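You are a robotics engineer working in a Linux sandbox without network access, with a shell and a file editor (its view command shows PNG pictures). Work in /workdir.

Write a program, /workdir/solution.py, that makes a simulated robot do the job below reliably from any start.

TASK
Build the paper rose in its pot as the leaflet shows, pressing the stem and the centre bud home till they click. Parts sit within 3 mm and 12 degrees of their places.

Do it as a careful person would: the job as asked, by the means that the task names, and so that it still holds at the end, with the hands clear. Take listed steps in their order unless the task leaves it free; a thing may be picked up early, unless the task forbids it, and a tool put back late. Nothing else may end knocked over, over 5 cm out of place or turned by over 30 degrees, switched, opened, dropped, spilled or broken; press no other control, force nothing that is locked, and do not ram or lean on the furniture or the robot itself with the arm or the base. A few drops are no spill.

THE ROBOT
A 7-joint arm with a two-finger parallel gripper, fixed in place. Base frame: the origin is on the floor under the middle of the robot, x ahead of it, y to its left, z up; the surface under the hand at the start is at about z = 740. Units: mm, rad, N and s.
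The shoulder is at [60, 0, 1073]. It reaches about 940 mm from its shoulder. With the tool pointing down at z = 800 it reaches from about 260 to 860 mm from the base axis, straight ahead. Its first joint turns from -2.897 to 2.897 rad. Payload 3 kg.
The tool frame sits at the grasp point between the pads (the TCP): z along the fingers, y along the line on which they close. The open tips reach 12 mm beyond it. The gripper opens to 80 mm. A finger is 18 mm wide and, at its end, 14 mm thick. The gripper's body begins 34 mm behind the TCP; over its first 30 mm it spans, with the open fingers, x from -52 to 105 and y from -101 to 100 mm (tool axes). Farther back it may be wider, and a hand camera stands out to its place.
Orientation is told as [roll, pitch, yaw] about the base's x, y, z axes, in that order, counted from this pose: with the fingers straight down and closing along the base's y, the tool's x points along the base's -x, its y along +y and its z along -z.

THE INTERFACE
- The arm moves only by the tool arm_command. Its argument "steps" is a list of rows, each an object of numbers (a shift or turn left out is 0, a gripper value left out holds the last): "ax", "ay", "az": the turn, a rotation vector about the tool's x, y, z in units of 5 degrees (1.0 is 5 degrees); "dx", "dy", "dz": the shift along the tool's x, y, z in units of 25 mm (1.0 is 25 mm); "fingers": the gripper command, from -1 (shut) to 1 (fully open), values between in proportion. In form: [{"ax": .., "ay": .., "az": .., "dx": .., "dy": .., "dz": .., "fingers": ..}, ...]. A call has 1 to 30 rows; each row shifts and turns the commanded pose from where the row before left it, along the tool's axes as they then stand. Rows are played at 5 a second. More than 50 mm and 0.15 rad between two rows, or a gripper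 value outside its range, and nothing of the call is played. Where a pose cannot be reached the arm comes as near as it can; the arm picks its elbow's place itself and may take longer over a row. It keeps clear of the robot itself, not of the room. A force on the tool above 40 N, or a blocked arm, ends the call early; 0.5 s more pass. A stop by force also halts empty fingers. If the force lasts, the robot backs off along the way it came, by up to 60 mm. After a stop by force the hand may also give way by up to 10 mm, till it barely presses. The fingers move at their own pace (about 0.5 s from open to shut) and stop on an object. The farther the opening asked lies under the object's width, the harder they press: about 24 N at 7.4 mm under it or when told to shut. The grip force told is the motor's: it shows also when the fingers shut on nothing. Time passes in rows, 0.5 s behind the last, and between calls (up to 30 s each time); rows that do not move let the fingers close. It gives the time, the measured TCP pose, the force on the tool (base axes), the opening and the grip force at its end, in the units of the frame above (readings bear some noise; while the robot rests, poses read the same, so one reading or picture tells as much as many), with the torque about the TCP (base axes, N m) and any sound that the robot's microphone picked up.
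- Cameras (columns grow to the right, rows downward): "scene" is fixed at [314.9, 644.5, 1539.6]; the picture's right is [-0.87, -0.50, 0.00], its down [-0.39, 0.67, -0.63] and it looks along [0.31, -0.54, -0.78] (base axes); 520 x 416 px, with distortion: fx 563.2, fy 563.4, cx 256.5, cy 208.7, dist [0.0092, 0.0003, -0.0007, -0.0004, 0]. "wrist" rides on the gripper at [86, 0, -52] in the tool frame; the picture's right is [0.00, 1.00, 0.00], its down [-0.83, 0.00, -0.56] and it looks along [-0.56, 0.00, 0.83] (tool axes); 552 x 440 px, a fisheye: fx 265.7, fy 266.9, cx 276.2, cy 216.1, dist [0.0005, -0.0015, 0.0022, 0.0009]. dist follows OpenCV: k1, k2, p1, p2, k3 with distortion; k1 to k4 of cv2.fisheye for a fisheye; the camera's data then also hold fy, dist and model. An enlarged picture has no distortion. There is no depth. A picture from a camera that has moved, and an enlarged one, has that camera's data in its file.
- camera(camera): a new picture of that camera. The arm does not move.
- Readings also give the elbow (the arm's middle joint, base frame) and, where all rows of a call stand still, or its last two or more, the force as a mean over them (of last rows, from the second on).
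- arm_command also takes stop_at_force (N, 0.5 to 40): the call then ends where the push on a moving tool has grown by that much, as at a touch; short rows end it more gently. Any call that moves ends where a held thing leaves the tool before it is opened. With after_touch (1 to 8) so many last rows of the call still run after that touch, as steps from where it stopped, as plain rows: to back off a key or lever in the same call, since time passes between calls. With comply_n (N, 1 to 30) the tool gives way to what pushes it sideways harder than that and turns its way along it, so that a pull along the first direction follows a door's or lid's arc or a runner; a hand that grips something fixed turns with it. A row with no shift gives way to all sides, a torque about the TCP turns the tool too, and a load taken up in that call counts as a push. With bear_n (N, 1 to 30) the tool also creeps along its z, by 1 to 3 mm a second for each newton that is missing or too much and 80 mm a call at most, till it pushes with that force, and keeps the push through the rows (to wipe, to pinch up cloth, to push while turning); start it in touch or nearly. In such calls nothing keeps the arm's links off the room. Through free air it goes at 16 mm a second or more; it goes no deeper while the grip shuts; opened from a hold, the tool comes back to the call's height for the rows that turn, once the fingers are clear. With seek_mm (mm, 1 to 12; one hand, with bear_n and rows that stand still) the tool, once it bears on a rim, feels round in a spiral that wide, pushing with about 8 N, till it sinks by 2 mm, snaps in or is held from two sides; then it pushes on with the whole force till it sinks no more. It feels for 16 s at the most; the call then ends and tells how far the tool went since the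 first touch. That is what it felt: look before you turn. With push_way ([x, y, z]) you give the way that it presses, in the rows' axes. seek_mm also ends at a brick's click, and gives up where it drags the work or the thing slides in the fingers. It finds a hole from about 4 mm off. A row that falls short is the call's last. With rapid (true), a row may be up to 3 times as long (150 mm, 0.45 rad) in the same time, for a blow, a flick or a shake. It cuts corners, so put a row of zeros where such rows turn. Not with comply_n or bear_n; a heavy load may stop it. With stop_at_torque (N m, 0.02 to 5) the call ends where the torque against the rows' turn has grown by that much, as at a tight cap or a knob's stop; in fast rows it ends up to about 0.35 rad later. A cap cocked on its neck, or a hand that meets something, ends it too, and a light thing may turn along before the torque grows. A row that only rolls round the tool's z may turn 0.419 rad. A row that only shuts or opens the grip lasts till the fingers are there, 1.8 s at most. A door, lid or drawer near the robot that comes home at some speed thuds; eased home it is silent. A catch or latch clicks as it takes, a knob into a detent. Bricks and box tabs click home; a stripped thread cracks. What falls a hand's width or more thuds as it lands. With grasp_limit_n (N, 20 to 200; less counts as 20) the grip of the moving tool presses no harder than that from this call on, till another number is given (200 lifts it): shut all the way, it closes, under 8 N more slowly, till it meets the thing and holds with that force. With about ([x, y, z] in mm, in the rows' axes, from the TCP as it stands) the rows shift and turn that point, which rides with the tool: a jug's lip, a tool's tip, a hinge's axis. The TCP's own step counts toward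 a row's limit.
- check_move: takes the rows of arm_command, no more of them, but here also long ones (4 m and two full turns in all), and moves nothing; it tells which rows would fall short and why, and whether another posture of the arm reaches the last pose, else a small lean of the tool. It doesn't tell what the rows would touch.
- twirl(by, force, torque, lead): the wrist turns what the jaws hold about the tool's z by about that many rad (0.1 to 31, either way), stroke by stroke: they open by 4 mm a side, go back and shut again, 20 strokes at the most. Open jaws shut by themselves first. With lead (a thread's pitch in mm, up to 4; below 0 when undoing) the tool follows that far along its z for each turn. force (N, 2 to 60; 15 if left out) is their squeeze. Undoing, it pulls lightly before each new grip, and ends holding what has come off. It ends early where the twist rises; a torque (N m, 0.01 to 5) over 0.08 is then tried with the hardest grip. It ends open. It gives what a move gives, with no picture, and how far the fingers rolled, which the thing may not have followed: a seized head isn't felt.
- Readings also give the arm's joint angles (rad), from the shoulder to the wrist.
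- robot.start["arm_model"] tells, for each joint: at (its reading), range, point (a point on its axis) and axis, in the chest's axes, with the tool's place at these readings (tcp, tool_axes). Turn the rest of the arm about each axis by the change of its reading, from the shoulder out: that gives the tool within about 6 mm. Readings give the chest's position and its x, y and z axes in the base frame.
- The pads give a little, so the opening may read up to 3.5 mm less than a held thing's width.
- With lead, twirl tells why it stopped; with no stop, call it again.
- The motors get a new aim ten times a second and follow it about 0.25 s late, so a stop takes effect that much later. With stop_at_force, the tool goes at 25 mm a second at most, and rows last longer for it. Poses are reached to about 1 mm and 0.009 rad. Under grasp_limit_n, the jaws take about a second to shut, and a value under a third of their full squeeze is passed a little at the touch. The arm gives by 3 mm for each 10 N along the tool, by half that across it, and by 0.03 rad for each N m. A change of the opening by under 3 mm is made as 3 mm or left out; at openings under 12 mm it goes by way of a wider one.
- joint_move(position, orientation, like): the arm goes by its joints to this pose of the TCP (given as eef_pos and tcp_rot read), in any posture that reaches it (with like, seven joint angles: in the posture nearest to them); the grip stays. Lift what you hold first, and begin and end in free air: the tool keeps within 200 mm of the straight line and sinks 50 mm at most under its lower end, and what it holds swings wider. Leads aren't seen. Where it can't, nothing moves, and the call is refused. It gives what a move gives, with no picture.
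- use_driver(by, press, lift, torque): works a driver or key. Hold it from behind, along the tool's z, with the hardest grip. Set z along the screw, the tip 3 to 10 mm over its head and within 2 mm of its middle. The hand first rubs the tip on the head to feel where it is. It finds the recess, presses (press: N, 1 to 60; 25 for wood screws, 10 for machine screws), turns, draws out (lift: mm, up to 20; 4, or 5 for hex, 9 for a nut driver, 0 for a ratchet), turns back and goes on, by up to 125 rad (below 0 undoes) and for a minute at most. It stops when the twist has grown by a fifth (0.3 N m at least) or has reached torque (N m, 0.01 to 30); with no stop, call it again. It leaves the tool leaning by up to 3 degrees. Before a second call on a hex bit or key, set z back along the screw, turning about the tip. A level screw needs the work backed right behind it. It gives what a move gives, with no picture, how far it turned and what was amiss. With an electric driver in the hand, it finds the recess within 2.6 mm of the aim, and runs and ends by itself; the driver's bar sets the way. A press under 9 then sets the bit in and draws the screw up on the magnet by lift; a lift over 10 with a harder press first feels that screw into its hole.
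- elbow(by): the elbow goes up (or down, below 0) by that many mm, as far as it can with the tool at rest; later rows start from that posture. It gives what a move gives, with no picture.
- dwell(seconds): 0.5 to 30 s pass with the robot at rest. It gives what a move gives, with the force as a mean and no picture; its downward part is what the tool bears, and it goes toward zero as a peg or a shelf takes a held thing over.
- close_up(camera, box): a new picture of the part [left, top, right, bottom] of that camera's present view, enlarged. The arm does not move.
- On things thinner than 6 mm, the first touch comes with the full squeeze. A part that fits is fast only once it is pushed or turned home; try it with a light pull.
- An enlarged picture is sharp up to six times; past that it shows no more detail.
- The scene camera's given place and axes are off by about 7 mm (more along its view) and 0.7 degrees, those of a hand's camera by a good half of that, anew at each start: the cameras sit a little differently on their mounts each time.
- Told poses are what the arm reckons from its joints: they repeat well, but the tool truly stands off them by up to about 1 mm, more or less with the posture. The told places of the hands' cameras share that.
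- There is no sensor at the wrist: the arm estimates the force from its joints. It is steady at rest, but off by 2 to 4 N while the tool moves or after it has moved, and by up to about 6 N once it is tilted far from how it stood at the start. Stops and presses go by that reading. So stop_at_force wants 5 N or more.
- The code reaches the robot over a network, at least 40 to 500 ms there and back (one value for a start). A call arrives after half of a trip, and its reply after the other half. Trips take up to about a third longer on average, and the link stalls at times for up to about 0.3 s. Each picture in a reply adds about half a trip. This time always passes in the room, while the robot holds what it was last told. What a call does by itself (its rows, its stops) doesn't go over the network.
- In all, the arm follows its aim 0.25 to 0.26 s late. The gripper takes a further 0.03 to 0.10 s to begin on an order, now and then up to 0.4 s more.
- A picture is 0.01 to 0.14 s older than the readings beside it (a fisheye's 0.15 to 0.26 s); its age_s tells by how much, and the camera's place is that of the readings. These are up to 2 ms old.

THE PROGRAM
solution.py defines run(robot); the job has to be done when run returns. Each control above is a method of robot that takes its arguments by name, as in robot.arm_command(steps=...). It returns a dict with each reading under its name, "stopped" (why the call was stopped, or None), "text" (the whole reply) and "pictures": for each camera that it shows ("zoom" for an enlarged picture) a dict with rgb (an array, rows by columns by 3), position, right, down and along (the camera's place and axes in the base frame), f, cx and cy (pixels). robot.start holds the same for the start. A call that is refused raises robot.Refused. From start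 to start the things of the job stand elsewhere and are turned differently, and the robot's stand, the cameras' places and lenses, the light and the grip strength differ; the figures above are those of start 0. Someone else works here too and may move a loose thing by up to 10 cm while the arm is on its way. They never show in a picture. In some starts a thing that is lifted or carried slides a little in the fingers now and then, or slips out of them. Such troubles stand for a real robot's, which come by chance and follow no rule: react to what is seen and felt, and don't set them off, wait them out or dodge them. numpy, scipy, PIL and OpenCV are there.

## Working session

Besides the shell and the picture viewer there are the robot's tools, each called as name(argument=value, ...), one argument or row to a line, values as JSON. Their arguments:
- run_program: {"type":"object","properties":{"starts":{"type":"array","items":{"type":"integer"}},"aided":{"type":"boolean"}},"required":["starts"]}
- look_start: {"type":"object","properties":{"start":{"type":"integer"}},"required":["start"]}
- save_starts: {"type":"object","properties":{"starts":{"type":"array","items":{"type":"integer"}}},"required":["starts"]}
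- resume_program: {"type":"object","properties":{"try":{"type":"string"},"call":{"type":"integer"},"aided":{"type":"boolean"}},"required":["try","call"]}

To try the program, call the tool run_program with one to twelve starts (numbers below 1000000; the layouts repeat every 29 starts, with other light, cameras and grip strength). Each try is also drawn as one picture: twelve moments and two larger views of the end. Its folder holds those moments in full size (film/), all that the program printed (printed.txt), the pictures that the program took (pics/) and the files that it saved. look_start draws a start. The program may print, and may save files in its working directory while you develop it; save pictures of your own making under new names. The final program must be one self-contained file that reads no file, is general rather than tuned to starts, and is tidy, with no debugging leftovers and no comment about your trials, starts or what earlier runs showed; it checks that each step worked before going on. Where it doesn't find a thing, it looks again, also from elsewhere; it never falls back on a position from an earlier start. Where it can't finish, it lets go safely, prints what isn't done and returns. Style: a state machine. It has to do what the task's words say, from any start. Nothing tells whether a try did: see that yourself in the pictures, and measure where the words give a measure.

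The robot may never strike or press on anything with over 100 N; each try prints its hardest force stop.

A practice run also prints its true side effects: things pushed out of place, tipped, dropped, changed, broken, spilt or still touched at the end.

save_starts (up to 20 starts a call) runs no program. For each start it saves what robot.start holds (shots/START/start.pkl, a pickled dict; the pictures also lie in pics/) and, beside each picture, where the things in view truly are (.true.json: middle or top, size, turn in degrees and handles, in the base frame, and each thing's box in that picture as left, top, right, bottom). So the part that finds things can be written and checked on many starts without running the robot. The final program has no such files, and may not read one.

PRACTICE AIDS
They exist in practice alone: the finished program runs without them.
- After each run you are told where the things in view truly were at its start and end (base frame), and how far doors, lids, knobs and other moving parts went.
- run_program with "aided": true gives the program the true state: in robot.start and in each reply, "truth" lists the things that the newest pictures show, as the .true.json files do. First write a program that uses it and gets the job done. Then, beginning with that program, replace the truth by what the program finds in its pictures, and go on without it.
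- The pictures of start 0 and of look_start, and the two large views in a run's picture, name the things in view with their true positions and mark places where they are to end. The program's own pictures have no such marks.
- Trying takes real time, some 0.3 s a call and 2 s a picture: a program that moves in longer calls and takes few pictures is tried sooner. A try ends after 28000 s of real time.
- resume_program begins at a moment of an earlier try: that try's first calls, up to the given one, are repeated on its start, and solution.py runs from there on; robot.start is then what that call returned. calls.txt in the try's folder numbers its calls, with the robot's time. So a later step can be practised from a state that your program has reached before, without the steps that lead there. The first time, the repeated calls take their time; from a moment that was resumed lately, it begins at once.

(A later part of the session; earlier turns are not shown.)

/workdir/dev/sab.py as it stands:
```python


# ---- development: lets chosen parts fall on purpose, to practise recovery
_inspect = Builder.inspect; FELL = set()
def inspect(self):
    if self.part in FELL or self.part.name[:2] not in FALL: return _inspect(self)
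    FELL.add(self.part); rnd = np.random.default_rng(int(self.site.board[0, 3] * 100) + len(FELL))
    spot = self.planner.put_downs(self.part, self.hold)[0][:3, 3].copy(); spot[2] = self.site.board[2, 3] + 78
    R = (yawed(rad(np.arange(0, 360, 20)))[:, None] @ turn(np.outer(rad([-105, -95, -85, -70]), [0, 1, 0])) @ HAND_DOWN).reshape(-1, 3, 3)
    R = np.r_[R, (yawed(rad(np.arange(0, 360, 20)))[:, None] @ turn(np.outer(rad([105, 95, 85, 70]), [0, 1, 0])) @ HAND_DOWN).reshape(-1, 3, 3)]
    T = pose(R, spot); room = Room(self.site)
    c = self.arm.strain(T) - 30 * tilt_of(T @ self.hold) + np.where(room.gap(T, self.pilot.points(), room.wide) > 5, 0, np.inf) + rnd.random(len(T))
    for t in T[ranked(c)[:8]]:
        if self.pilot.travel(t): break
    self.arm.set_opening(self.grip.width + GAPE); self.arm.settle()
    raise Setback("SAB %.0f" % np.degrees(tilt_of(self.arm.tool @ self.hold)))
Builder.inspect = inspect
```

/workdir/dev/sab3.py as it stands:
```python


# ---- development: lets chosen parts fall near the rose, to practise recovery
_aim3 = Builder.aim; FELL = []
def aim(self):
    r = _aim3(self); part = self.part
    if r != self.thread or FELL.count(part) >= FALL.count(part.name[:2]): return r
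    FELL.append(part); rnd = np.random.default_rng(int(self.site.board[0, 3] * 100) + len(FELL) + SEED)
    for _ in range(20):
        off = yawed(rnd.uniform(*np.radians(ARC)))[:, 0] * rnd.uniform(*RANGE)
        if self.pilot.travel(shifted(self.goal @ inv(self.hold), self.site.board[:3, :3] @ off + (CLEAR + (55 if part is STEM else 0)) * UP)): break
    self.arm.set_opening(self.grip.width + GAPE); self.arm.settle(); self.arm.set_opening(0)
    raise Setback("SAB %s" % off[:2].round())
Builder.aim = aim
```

```bash
cd /workdir; ls; ls dev; wc -l src/*.py; cat mk.sh; cat mk3.sh
```

```text
__pycache__
dev
mk.sh
mk3.sh
pics
runs
shots
solution.py
src
start0
summ.py
aimpos.pkl
base.py
cal1.py
corr.pkl
cups.pkl
cups2.pkl
d1.py
drops.py
e1.py
e2.py
e3.py
e4.py
e4b.py
e4c.py
e5.py
e6.py
e7.py
e8.py
ed.py
final_040.py
fitcup.py
fitcup2.py
fitrest.py
he.pkl
jplot.py
lib.py
loc.pkl
mont.py
off.py
p1.py
p2.py
p3.py
p4.py
refit.py
rep.py
rest.pkl
rest.txt
sab.py
sab2.py
sab3.py
show.py
showloc.py
sites.pkl
spy.py
src_033
src_038
src_040
src_043
story.py
sw.py
t_aimpos.py
t_board.py
t_bud.py
t_cal.py
t_cal2.py
t_col.py
t_fallen.py
t_flip.py
t_hand.py
t_loc.py
t_loc2.py
t_loc3.py
t_log.py
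t_mask.py
t_mos.py
t_nudge.py
t_peg.py
t_peg2.py
t_perch.py
t_plan.py
t_plan2.py
t_plan3.py
t_plaster.py
t_sites.py
t_slide.py
t_stem.py
t_sur.py
t_sv.py
t_svall.py
t_sweep.py
t_top.py
t_ver.py
t_why.py
t_x.py
t_zone.py
tf.py
tp.py
tt.py
tw.py
vis0.py
yaws.py
   364 src/m1_arm.py
   174 src/m2_shapes.py
   249 src/m3_fit.py
   387 src/m4_site.py
   399 src/m5_plan.py
   574 src/m6_build.py
  2147 total
#!/bin/bash
cd /workdir; cat src/m[1-6]*.py > solution.py
if [ "$1" = sab ]; then cat dev/sab.py >> solution.py; echo "FALL = '$2'.split()" >> solution.py; fi
if [ "$1" = with ]; then cat dev/$2.py >> solution.py; fi
[ "$1" = final ] || cat dev/spy.py >> solution.py; python -m py_compile solution.py && wc -l solution.py
#!/bin/bash
cd /workdir; cat src/m[1-6]*.py dev/sab3.py > solution.py
echo "FALL = '$1'.split(); RANGE = ($2); ARC = (${3:-0,360}); SEED = ${4:-0}" >> solution.py; cat dev/spy.py >> solution.py; python -m py_compile solution.py && wc -l solution.py
```

```bash
cd /workdir; cat src/m6_build.py
```

```text
# ---------------------------------------------------------------- the state machine

CLEAR, HOVER = 28, 4         # heights over the stem's tip at which a part is measured and lined up
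SEARCH = [(0.3, 0), (1.4, 0), (-0.8, 0), (0.3, 1.1), (0.3, -1.1), (2.5, 0), (-1.9, 0), (1.6, 1.3), (-1, -1.3),
          (1.6, -1.3), (-1, 1.3)]       # where a part is tried on in turn: towards the camera, and across
TRIES_FOR_A_PART, TRIES_IN_ALL = 20, 60


class Builder:
    """Each state is a method that does one step, checks it and returns the next state."""

    def __init__(self, robot):
        self.robot = robot
        self.arm = Arm(robot)
        self.eye = Eye(self.arm)
        self.site = Site(pose())
        self.pilot = Pilot(self.arm, self.eye, self.site)
        self.planner = Planner(self.arm, self.eye, self.site)
        self.calibrated = self.bud_seen = False
        self.part = STEM            # the part being dealt with
        self.grip = None            # the grip chosen for it
        self.closed_on = 0.0        # the opening at which the fingers stopped on it
        self.hold = None            # its pose in the tool frame while it is held
        self.left = pose()          # the pose in which a part last left the hand
        self.misjudged = None       # the error with which pictures give that pose
        self.good_fit = 0.0         # the quality of fit that shows that it has not shifted
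        self.goal = None            # the pose in which it begins to go on
        self.presses = 0            # how often it has been pressed since it went on
        self.released = set()       # the parts that have left the hand over their places
        self.shaken = False         # whether a falling part may have struck the rose
        self.doubted = set()        # the placed parts that are to be looked at again
        self.setbacks = []          # the part that was due at each setback
        self.put_aside = []         # the part at each time that one was put down, pushed or turned
        self.not_found = []         # (part, place) where a close look did not find that part

    def run(self):
        state = self.find_board
        while state:
            try:
                state = state()
            except (Setback, self.robot.Refused, ValueError, LookupError, cv2.error) as trouble:
                print(f"{self.part.name}: {trouble}")
                if state in (self.give_up, self.finish):
                    break
                self.setbacks.append(self.due())
                state = self.give_up if self.is_hopeless() else self.recover
        missing = [part.name for part in PARTS if part not in self.site.placed]
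        print("Not done: " + ", ".join(missing) if missing else "The rose is built.")

    def is_hopeless(self):
        tries = self.setbacks + self.put_aside
        return tries.count(self.due()) > TRIES_FOR_A_PART or len(tries) > TRIES_IN_ALL

    def due(self):
        return next((part for part in PARTS if part not in self.site.placed), None)

    # ------------------------------------------------------------ finding things

    def find_board(self):
        height = TABLE_TOP + BOARD_THICKNESS
        views = [View(self.robot.camera(camera="scene")["pictures"]["scene"])]
        if len(self.setbacks) % 2 and not self.calibrated:
            views = []
            for way in yawed(rad([-40, 10, 60])):
                self.arm.move(pose(way @ HAND_DOWN, way @ [440, 0, height + 380]))
                views.append(self.eye.wide())
        board = board_from_afar(views, height)
        if board is None:
            raise Setback("the board is not in sight")
        self.site.set_board(board)
        self.site.trace_board(self.overviews())
        self.site.loose = {} if self.site.placed else {STEM: self.site.board @ pose(place=HOLDER_ON_BOARD)}
        return self.calibrate

    def overviews(self, y=-60):
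        places = [-220, 0, 220]
        if self.site.on_board(self.arm.tool[:3, 3])[0] > 0:
            places.reverse()
        return [self.pilot.overview(x, y) for x in places]

    def calibrate(self):
        """Finds the pot and the camera's true place on the hand from views of the pot from several sides."""
        site, pot, views = self.site, self.site.pot[:3, 3], []
        for turns, distance, columns in (([90, 70, 110, -110], 190, [-25, 25]), ([-30, -15, 0], 190, [-25, 25]),
                                         ([-15, 0], 340, [0])):
            rotations = tool_rotations(outward_leans(pot, [0, 10, 20]), bearing(pot) + rad(turns))
            views += self.pilot.look(pot, 62, self.pilot.viewpoints(pot, rotations, [-12], [distance], columns))
        views = [view.behind(site.rose((POT,))) for view in views] if site.placed else views
        fits = {depth: Fit(POT, site.pot, [view.moved_to(view.told @ pose(place=depth * UP)) for view in views],
                           [8, 8, 0.3, 1e-3, 1e-3, 1e-4], 0, 14, [3, 3, 6, 0.006, 0.006, 0.006],
                           (None, None, 8, 6, 4, 3, 2, 2)) for depth in (0, 4, -4, 8, -8)}
        depth = max(fits, key=lambda depth: fits[depth].quality)
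        if fits[depth].quality < 0.45:
            raise Setback("the pot is not where it seemed to be")
        self.eye.correction = pose(place=depth * UP) @ fits[depth].correction
        site.set_board(shifted(site.board, (fits[depth].frame[:3, 3] - pot) * [1, 1, 0]))
        self.calibrated = True
        return self.survey

    def survey(self):
        """Tells from wide pictures which part lies where, looking farther afield while one is missing."""
        site, views = self.site, []
        in_holder = STEM not in site.placed and sum(part is STEM for part, _ in self.not_found) % 4 == 0
        wanted = [part for part in PARTS if part not in site.placed and not (part is STEM and in_holder)]
        for y in (-60, -300):
            views += self.overviews(y)
            blobs = site.survey(views)
            cost = np.full((len(wanted), len(blobs) + len(wanted)), 12.0)
            for (i, part), (j, blob) in product(enumerate(wanted), enumerate(blobs)):
                misses = sum(other is part and norm(place - blob.place) < 25 for other, place in self.not_found)
                cost[i, j] = blob.mismatch(part) + 3 * misses
            pairs = linear_sum_assignment(cost)
            site.loose = {wanted[i]: blobs[j].frame(wanted[i], site.board) for i, j in zip(*pairs) if j < len(blobs)}
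            if (cost[pairs] < 7).all():
                break
        if in_holder:
            site.loose[STEM] = site.board @ pose(place=HOLDER_ON_BOARD)
        site.map_clutter()
        return self.choose

    def choose(self):
        """Takes the parts in the leaflet's order, but sees early whether the rose would shut the bud in."""
        site = self.site
        if self.due() is None:
            return self.finish
        part = self.part = next(part for part in PARTS if part not in site.placed or part in self.doubted)
        if part in self.doubted:
            self.doubted.remove(part)
            site.loose[part] = site.placed.pop(part)
            return self.verify
        missed = part not in site.loose or any(other is part for other, _ in self.not_found)
        if missed and part in self.released and self.setbacks.count(part) % 3 == 1:
            return self.verify
        if part not in site.loose or (missed and self.setbacks.count(part) % 3 == 2):
            return self.seek
        if part is SPRIG and BUD in site.loose and not self.bud_seen:
            self.part, self.bud_seen = BUD, True
        return self.locate

    def look_at(self, target, radius):
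        """Two enlarged pictures of a loose thing, from other sides after each setback."""
        site, turned = self.site, rad([0, 25, -25, 50][self.setbacks.count(self.due()) % 4])
        views = self.pilot.look_twice(target, radius, turned)
        if site.placed and site.is_over_pot(target):
            views = [view.behind(site.rose()) for view in views]
            if self.part.colour == "green":
                views = [view.apart_from(site.rose((POT,))) for view in views]
        return views

    def seek(self):
        """Looks for a lost part on the pot's top, where wide pictures do not tell it from the rose."""
        part, site = self.part, self.site
        if part is CALYX:
            site.placed[SPRIG] = self.fit_on_rose(SPRIG, site.placed[SPRIG]).frame
            self.shaken = True
        spots = carried(site.pot, list(product(range(-34, 35, 2), range(-34, 35, 2), [10])))
        spot = likeliest_spot(part, self.look_at(spots.mean(0), 64), site.tint, spots)
        site.loose[part] = pose(turn([0, rad(90) * (part is STEM), 0]), spot) @ pose(place=-part.shape.middle)
        return self.locate

    def locate(self):
        """Measures the part's pose in two enlarged pictures."""
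        part, site, guess = self.part, self.site, self.site.loose[self.part]
        target = place_of(guess, part.shape.middle)
        self.not_found.append((part, target))
        if part is STEM and tilt_of(guess) < 0.2:
            views = self.look_at(place_of(guess, 85 * UP), 28)
            fit = Fit(STEM_TIP, guess, views, [3, 3, 1, 0.02, 0.02, 1e-4], STEM_LENGTH, 8)
        else:
            views = self.look_at(target, part.shape.radius + 12)
            levels = site.levels(target, part.shape.radius)
            fit = loose_pose(part, views, site.tint, target, levels, site.perches(part, target))
        if fit is None or fit.quality < 0.5:
            raise Setback("it is not where it was expected")
        self.not_found.pop()
        site.loose[part] = site.rested(part, self.foot_first(fit.frame) if part is STEM else fit.frame)
        if part is SPRIG and site.is_on_stem(fit.frame):
            return self.verify
        if self.shaken and not site.is_over_pot(fit.frame[:3, 3]):
            self.shaken, self.doubted = False, site.in_sight()
            return self.choose
        if part is not self.due() and Planner(self.arm, self.eye, site.before_last()).grips(part, site.loose[part]):
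            return self.choose
        return self.reach

    def foot_first(self, frame):
        """The stem's ends look alike: its foot is the lower one, or the one nearer to where the foot left the hand."""
        ends = frame, frame @ pose(turn([np.pi, 0, 0]), STEM_LENGTH * UP)
        return min(ends, key=lambda end: norm((end - self.left)[:2, 3]) + 2 * end[2, 3])

    # ------------------------------------------------------------ picking up

    def reach(self):
        """Brings the open hand to the part and makes sure that the part is still there."""
        part, frame = self.part, self.site.loose[self.part]
        for self.grip in self.planner.grips(part, frame)[:12]:
            tool = frame @ self.grip.tool
            self.arm.set_opening(self.grip.width + GAPE)
            if self.pilot.travel(tool @ pose(place=-APPROACH * UP), then=[tool, shifted(tool, 45 * UP)]):
                break
        else:
            return self.sweep
        view = self.eye.zoom(place_of(frame, part.shape.middle), part.shape.radius + 8)
        fit = Fit(part.shape, frame, [view], [2, 2, 0.7, 0.03, 0.03, 0.1], part.grip[2], 3)
        if fit.quality < 0.4:
            raise Setback("it has moved")
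        self.site.loose[part] = fit.frame
        return self.grasp

    def sweep(self):
        """Pushes a part that cannot be gripped where it lies out into the open."""
        part, arm, frame = self.part, self.arm, self.site.loose[self.part]
        if self.site.is_on_stem(frame) or (part is STEM and tilt_of(frame) < 0.2):
            raise Setback("no grip is in reach")
        for opening, start, end in self.planner.sweeps(part, frame)[:12]:
            arm.set_opening(opening)
            if self.pilot.travel(shifted(start, 35 * UP), then=[start, end]):
                break
        else:
            raise Setback("it can neither be gripped nor pushed into the open")
        if not arm.feel(start, 8, 3):
            arm.feel(end, 8, 3)
        self.rise()
        self.put_aside.append(part)
        return self.give_up if self.is_hopeless() else self.survey

    def grasp(self):
        part, arm, site = self.part, self.arm, self.site
        frame = site.loose[part]
        tool = pose(arm.aim[:3, :3], (frame @ self.grip.tool)[:3, 3])
        arm.move_exactly(tool @ pose(place=-22 * UP))
        if arm.feel(arm.aim @ pose(place=22 * UP), 8, 3):
            raise Setback("the hand met something on its way to the grip")
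        arm.set_opening(self.grip.width - part.pinch, grasp_limit_n=20)
        arm.settle()
        if not (arm.is_holding() and self.grip.width - 8 < arm.width < self.grip.width + 3):
            arm.set_opening(self.grip.width + GAPE)
            raise Setback("the fingers did not close on it as they should")
        self.closed_on = arm.width
        self.set_hold(inv(arm.tool) @ site.loose.pop(part))
        self.gauge_hold()
        arm.move(shifted(arm.aim, (site.mouth()[2] - frame[2, 3] + 15 if site.is_on_stem(frame) else 45) * UP), 15)
        return self.inspect

    def set_hold(self, hold):
        if hold is None and self.hold is not None:
            self.left = self.arm.tool @ self.hold
        self.hold = hold
        self.pilot.load = np.zeros((0, 3)) if hold is None else carried(hold, self.part.shape.points[::5])

    def gauge_hold(self):
        """One picture tells a part's distance poorly, so its error is noted while the part still lies where it was."""
        self.misjudged = np.zeros(3)
        frame, quality = self.fit_hold()
        self.good_fit = np.clip(quality - 0.07, self.part.clear_fit, 0.85)
        seen, known = [place_of(hold, self.part.shape.middle) for hold in (frame, self.hold)]
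        ray = (seen - self.eye.mount[:3, 3]) / norm(seen - self.eye.mount[:3, 3])
        if quality > 0.55 and norm(seen - known) < 4:
            self.misjudged = 0.8 * ray * (ray @ (seen - known))

    def fit_hold(self, *changes):
        """The held part's pose and the quality of its fit. Unless the fit is good at once, the part is also tried
        as changed in the hand: slid down (mm), pitched between the pads and turned on its axis (degrees)."""
        part, pads, best = self.part, pose(place=7 * UP), None
        view = self.eye.zoom(place_of(self.arm.tool @ self.hold, part.shape.middle), part.shape.radius + 10)
        view = view.behind(self.site.rose()).moved_to(self.eye.mount)
        for slide, pitch, yaw in ((0, 0, 0),) + changes:
            guess = pads @ pose(turn([0, rad(pitch), 0])) @ inv(pads) @ self.hold @ pose(yawed(rad(yaw)))
            guess = shifted(guess, self.misjudged - slide * self.arm.tool[2, :3])
            fit = Fit(part.shape, guess, [view], [2, 1.5, 2, 0.06, 0.12, 0.1], part.grip[2])
            if best is None and fit.quality > self.good_fit and part is not STEM:
                return shifted(fit.frame, -self.misjudged), fit.quality
            best = fit if best is None or fit.quality > best.quality + 0.02 else best
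        return shifted(best.frame, -self.misjudged), best.quality

    def measure_hold(self):
        slides = (0, 4, 8, 13) if self.part is STEM else (0, 6)
        yaws = (0, -16, 16) if self.part.period else (0,)
        frame, quality = self.fit_hold(*product(slides, (0, -9, 9, -19, 19, -31, 31, -45, 45), yaws))
        if quality < 0.5:
            raise Setback("it cannot be made out in the hand")
        self.set_hold(frame)

    def inspect(self):
        """Measures how the part sits in the hand, and sees whether it can go on like that."""
        self.measure_hold()
        slipping = self.arm.width < self.closed_on - 1.4
        early = self.shaken or self.part is not self.due()
        if slipping or early or self.planner.end_on(self.part, inv(self.hold)) > END_ON:
            return self.put_down
        return self.aim

    def put_down(self):
        """Sets the part on a free spot, from which it can be taken in a better way."""
        for tool in self.planner.put_downs(self.part, self.hold)[:10]:
            if self.pilot.travel(shifted(tool, 35 * UP), then=[tool]):
                break
        else:
            raise Setback("there is no spot to put it down")
        self.arm.feel(shifted(tool, -0.5 * UP), 6, 2)
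        self.site.loose[self.part] = self.let_go(WIDE_GAPE)
        self.put_aside.append(self.part)
        return self.give_up if self.is_hopeless() else self.choose

    def let_go(self, gape=GAPE):
        """Opens the fingers and rises clear; returns the pose in which the part was left."""
        self.arm.set_opening(self.grip.width + gape)
        self.set_hold(None)
        self.rise()
        return self.left

    def rise(self):
        """Goes straight up till the hand and its load are clear of what is under them."""
        tools = shifted(self.arm.aim, np.outer(np.arange(30, 131, 10), UP))
        room = Room(self.site)
        clear = room.gap(tools, self.pilot.points(), room.wide) > 15
        self.arm.move(tools[np.argmax(np.r_[clear[:-1], True])], 15)

    # ------------------------------------------------------------ putting on

    def aim(self):
        """Measures where the stem's tip, or the hole in the pot, is with the hand turned as it will be there."""
        part, site = self.part, self.site
        tools, cost = self.planner.mountings(part, inv(self.hold)[None])
        for tool in tools[0, ranked(cost[0])[:5]]:
            if self.planner.depth(part, tool) >= 3 and self.pilot.route(shifted(tool, CLEAR * UP), Room(site)):
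                break
        else:
            return self.put_down
        radius = 62 if part is STEM else 40 if tool_tilt(tool) > rad(30) else 22
        views = self.pilot.look_like(site.mouth(), radius, tool)
        views = [view.behind(part.shape.mesh_at(view.camera @ inv(self.eye.mount) @ self.hold)) for view in views]
        if part is STEM:
            guess = site.pot
            fit = Fit(POT, guess, views, [3, 3, 0.5, 1e-3, 1e-3, 1e-4], 0)
        else:
            guess = site.placed[STEM]
            fit = Fit(STEM_TIP, guess, [view.behind(site.rose((STEM,))) for view in views],
                      [2, 2, 0.5, 1e-3, 1e-3, 1e-4], STEM_LENGTH, 3)
            if fit.quality < 0.45:
                guess = site.pot
                rose = site.rose()
                fit = Fit(Shape([(carried(inv(guess), rose[0]), rose[1])]), guess, views,
                          [2, 2, 0.7, 1e-3, 1e-3, 1e-4], STEM_TOP, 3)
        if fit.quality < 0.35:
            raise Setback("the place where it goes on cannot be made out")
        self.goal = shifted(tool @ self.hold, (fit.frame - guess)[:3, 3])
        return self.thread

    def thread(self):
        """Lowers the part on to the stem, or the stem into the pot, trying a little aside where it misses."""
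        part, arm = self.part, self.arm
        sight = (self.goal @ inv(self.hold) @ self.eye.mount)[:3, 3] - self.goal[:3, 3]
        for offset in SEARCH:
            goal = shifted(self.goal, yawed(bearing(sight)) @ (*offset, 0) * (2 if part is STEM else 1))
            if not self.pilot.travel(shifted(goal @ inv(self.hold), CLEAR * UP)):
                raise Setback("there is no way to the pot")
            self.measure_hold()
            tool = goal @ inv(self.hold)
            depth = self.planner.depth(part, tool)
            if depth < 2.5 or angle_between(tool, arm.aim) > rad(15):
                raise Setback("it has shifted in the hand")
            arm.move(shifted(tool, CLEAR * UP))
            arm.clicked = False
            if not arm.feel(shifted(tool, (HOVER + 2) * UP), 8, 5):
                arm.move_exactly(shifted(tool, HOVER * UP))
                arm.feel(shifted(arm.aim, -(HOVER + min(depth, 8)) * UP), 6)
            sunk = goal[2, 3] - (arm.tool @ self.hold)[2, 3]
            if sunk > min(depth - 1, 2.6) and self.is_on(goal):
                arm.feel(shifted(arm.aim, -(depth - sunk) * UP), 6, 3)
                return self.push_stem if part is STEM else self.release
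            arm.move(shifted(arm.aim, (sunk + CLEAR) * UP), 15)
        raise Setback("it does not go on")

    def is_on(self, goal):
        """Whether the part has sunk with the hand, rather than given way in the fingers."""
        frame, quality = self.fit_hold()
        sunk = goal[2, 3] - (self.arm.tool @ frame)[2, 3]
        return quality < 0.45 or (sunk > 1.5 and angle_between(frame, self.hold) < rad(6))

    def push_stem(self):
        if not self.arm.clicked:
            self.arm.feel(shifted(self.arm.aim, -10 * UP), 20)
        return self.release

    def release(self):
        """Lets the part go. The calyx is pushed on to its seat first, so that its sepals cannot cling to a finger."""
        part, site, arm = self.part, self.site, self.arm
        high = (arm.tool @ self.hold)[2, 3] - site.home(part)[2, 3]
        if part is CALYX and high < 4:
            arm.feel(shifted(arm.aim, -(high + 4) * UP), 10)
        site.loose[part], self.presses = self.let_go(), 0
        self.released.add(part)
        return self.press if part is STEM and not arm.clicked else self.verify

    def press(self):
        """Pushes the stem or the bud home with the shut fingertips; the height at which they stop tells if it is."""
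        part, site, arm = self.part, self.site, self.arm
        home = place_of(site.home(part), (STEM_LENGTH if part is STEM else BUD_LENGTH) * UP) + 12 * UP
        site.loose[part] = shifted(site.home(part), 4 * UP)
        self.presses += 1
        arm.set_opening(0)
        for rotation in tool_rotations(outward_leans(home, [0, 8]), bearing(home) + rad([0, 90])):
            if self.pilot.travel(pose(rotation, home + 30 * UP), then=[pose(rotation, home)]):
                break
        else:
            raise Setback("it cannot be reached to press it")
        arm.move(pose(rotation, home + 16 * UP))
        for force in (12, 22, 30):
            arm.feel(pose(rotation, home - 8 * UP), force)
            high = arm.tool[2, 3] - home[2]
            arm.move(shifted(arm.aim, 5 * UP))
            if arm.clicked or high < -3:
                break
        arm.move(pose(rotation, home + 30 * UP))
        if part is STEM:
            return self.verify
        del site.loose[part]
        if not (arm.clicked and -3 < high < 2):
            raise Setback("it has not clicked home")
        site.placed[part] = site.home(part)
        return self.choose

    def verify(self):
        """Looks whether the part is in its seat; if it is on but not seated, it is taken again."""
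        part, site = self.part, self.site
        if part is BUD:
            return self.review
        fit = self.fit_on_rose(part, site.loose.pop(part, site.home(part)))
        home = site.home(part)
        if fit.quality < 0.45:
            raise Setback("it is not to be seen in its place")
        high = fit.frame[2, 3] - home[2, 3]
        if part is STEM and high < 5 and not self.arm.clicked and self.presses < 2:
            return self.press
        seated = high < (1 if part is STEM and not self.arm.clicked else 2.2)
        if seated and difference(part, home, fit.frame) < rad(7 if part is SPRIG else 9):
            site.placed[part] = fit.frame
            return self.choose
        site.loose[part] = fit.frame
        if high < 2.2 and part is not STEM and part is not CALYX:
            self.put_aside.append(part)
            return self.give_up if self.is_hopeless() else self.nudge if part is SPRIG else self.twist
        return self.reach

    def review(self):
        """Makes sure that the last layer is still in its seat before the bud is pressed; else the bud comes off."""
        site, last = self.site, LAYERS[-1]
        site.loose[BUD] = shifted(site.home(BUD), 4 * UP)
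        if self.fit_on_rose(last, site.placed[last]).quality > 0.4:
            return self.press
        del site.placed[last]
        return self.reach

    def nudge(self):
        """Turns the sprig on the stem till its leaves point the right way."""
        arm, site = self.arm, self.site
        arm.set_opening(0)
        for arc in self.planner.nudges(site.loose[SPRIG]):
            if self.pilot.travel(shifted(arc[0], 35 * UP), then=arc[::3]):
                break
        else:
            raise Setback("its leaves cannot be reached to turn it")
        if arm.feel(arc[0], 8, 4) or arm.follow(arc, stop_at_force=12):
            raise Setback("it cannot be turned")
        arm.settle()
        arm.follow(arc[-2:-6:-1])
        arm.move(shifted(arm.aim, 35 * UP))
        site.loose[SPRIG] = site.home(SPRIG)
        return self.verify

    def twist(self):
        """Turns a seated layer by its petals' tops, which stand a little over the rim of the layer round it.
        Other layers may turn along, so all are looked at again."""
        part, arm, site = self.part, self.arm, self.site
        arm.set_opening(part.width + GAPE)
        for start, end in self.planner.twists(part, site.loose[part]):
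            if self.pilot.travel(shifted(start, 30 * UP), then=[start, end]):
                break
        else:
            raise Setback("it cannot be reached to turn it")
        arm.move_exactly(shifted(start, 8 * UP))
        if arm.feel(shifted(arm.aim, (start[2, 3] - arm.tool[2, 3]) * UP), 6):
            arm.move(shifted(arm.aim, UP))
        arm.set_opening(part.width - part.pinch, grasp_limit_n=20)
        arm.move(shifted(arm.aim, 6 * UP), 3)
        arm.settle()
        arm.follow(pose(between(start, end)[:, :3, :3], arm.aim[:3, 3]))
        arm.feel(shifted(arm.aim, -4.5 * UP), 6, 2)
        arm.set_opening(part.width + GAPE)
        self.rise()
        del site.loose[part]
        site.placed[part] = site.home(part)
        self.doubted = site.in_sight()
        return self.choose

    def fit_on_rose(self, part, left):
        """The fit of the part on the stem, or of the stem in the pot, where it was left in about that pose."""
        site = self.site
        home = site.home(part)
        target = place_of(home, (STEM_LENGTH - 5) * UP if part is STEM else part.shape.middle)
        upright = pose(yawed(bearing(target)) @ HAND_DOWN, target)
        views = self.pilot.look_like(target, 30 if part is STEM else part.shape.radius + 12, upright)
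        others = [other.shape.mesh_at(frame) for other, frame in site.loose.items() if site.is_on_stem(frame)]
        views = [view.behind(joined([site.rose((part,))] + others)) for view in views]
        yaws = lean_and_yaw(left[:3, :3])[1] + np.arange(0, max(part.period - 0.01, 0.01), rad(12))
        fits = []
        for high in (0, 4, 9, 16):
            for guess in pose(yawed(yaws), home[:3, 3] + high * UP):
                if part is STEM:
                    fits.append(Fit(STEM_TIP, guess, views, [2, 2, 3, 0.02, 0.02, 1e-4], STEM_LENGTH))
                else:
                    fits.append(Fit(part.shape, guess, views, [1, 1, 3, 0.06, 0.06, 0.15], 0, 3))
            if max(fit.quality for fit in fits) > 0.68:
                break
        return max(fits, key=lambda fit: fit.quality)

    # ------------------------------------------------------------ setbacks and endings

    def recover(self):
        """Gets clear, sees whether the part is still in the hand, and goes on from there."""
        self.arm.settle()
        self.arm.aim = self.arm.tool.copy()
        if not self.calibrated:
            return self.find_board
        if self.hold is not None and not self.arm.is_holding():
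            self.note_fall()
        self.rise()
        if self.hold is None:
            return self.survey if self.setbacks.count(self.due()) % 3 else self.find_board
        if not self.arm.is_holding():
            return self.shed
        return self.put_down if self.setbacks.count(self.due()) % 3 == 0 else self.inspect

    def note_fall(self):
        """A part that has slipped near the rose may have struck it, or have gone on by itself."""
        aside = self.site.off_stem(place_of(self.arm.tool, self.hold[:3, 3]))
        self.shaken |= aside < 120 and SPRIG in self.site.placed
        if aside < 30:
            self.released.add(self.part)
        if self.arm.width < 3:
            self.set_hold(None)

    def shed(self):
        """Opens the hand low over a free spot, in case a part that has slipped still hangs between the fingers."""
        tools = self.planner.put_downs(self.part, self.hold)[:10]
        self.set_hold(None)
        for tool in tools:
            if self.pilot.travel(shifted(tool, 35 * UP)):
                break
        self.let_go(WIDE_GAPE)
        return self.survey

    def give_up(self):
        """Sets down what the hand holds: on a free spot, or failing that straight below."""
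        self.recover()
        if self.hold is not None:
            try:
                self.put_down()
            except (Setback, self.robot.Refused):
                self.arm.feel(shifted(self.arm.aim, (TABLE_TOP - self.arm.aim[2, 3]) * UP), 6, 5)
                self.let_go()
        return self.finish

    def finish(self):
        """Leaves the open hand well clear of the rose."""
        self.arm.move(shifted(self.arm.aim, 50 * UP))
        self.arm.set_opening(80)


def run(robot):
    Builder(robot).run()
```

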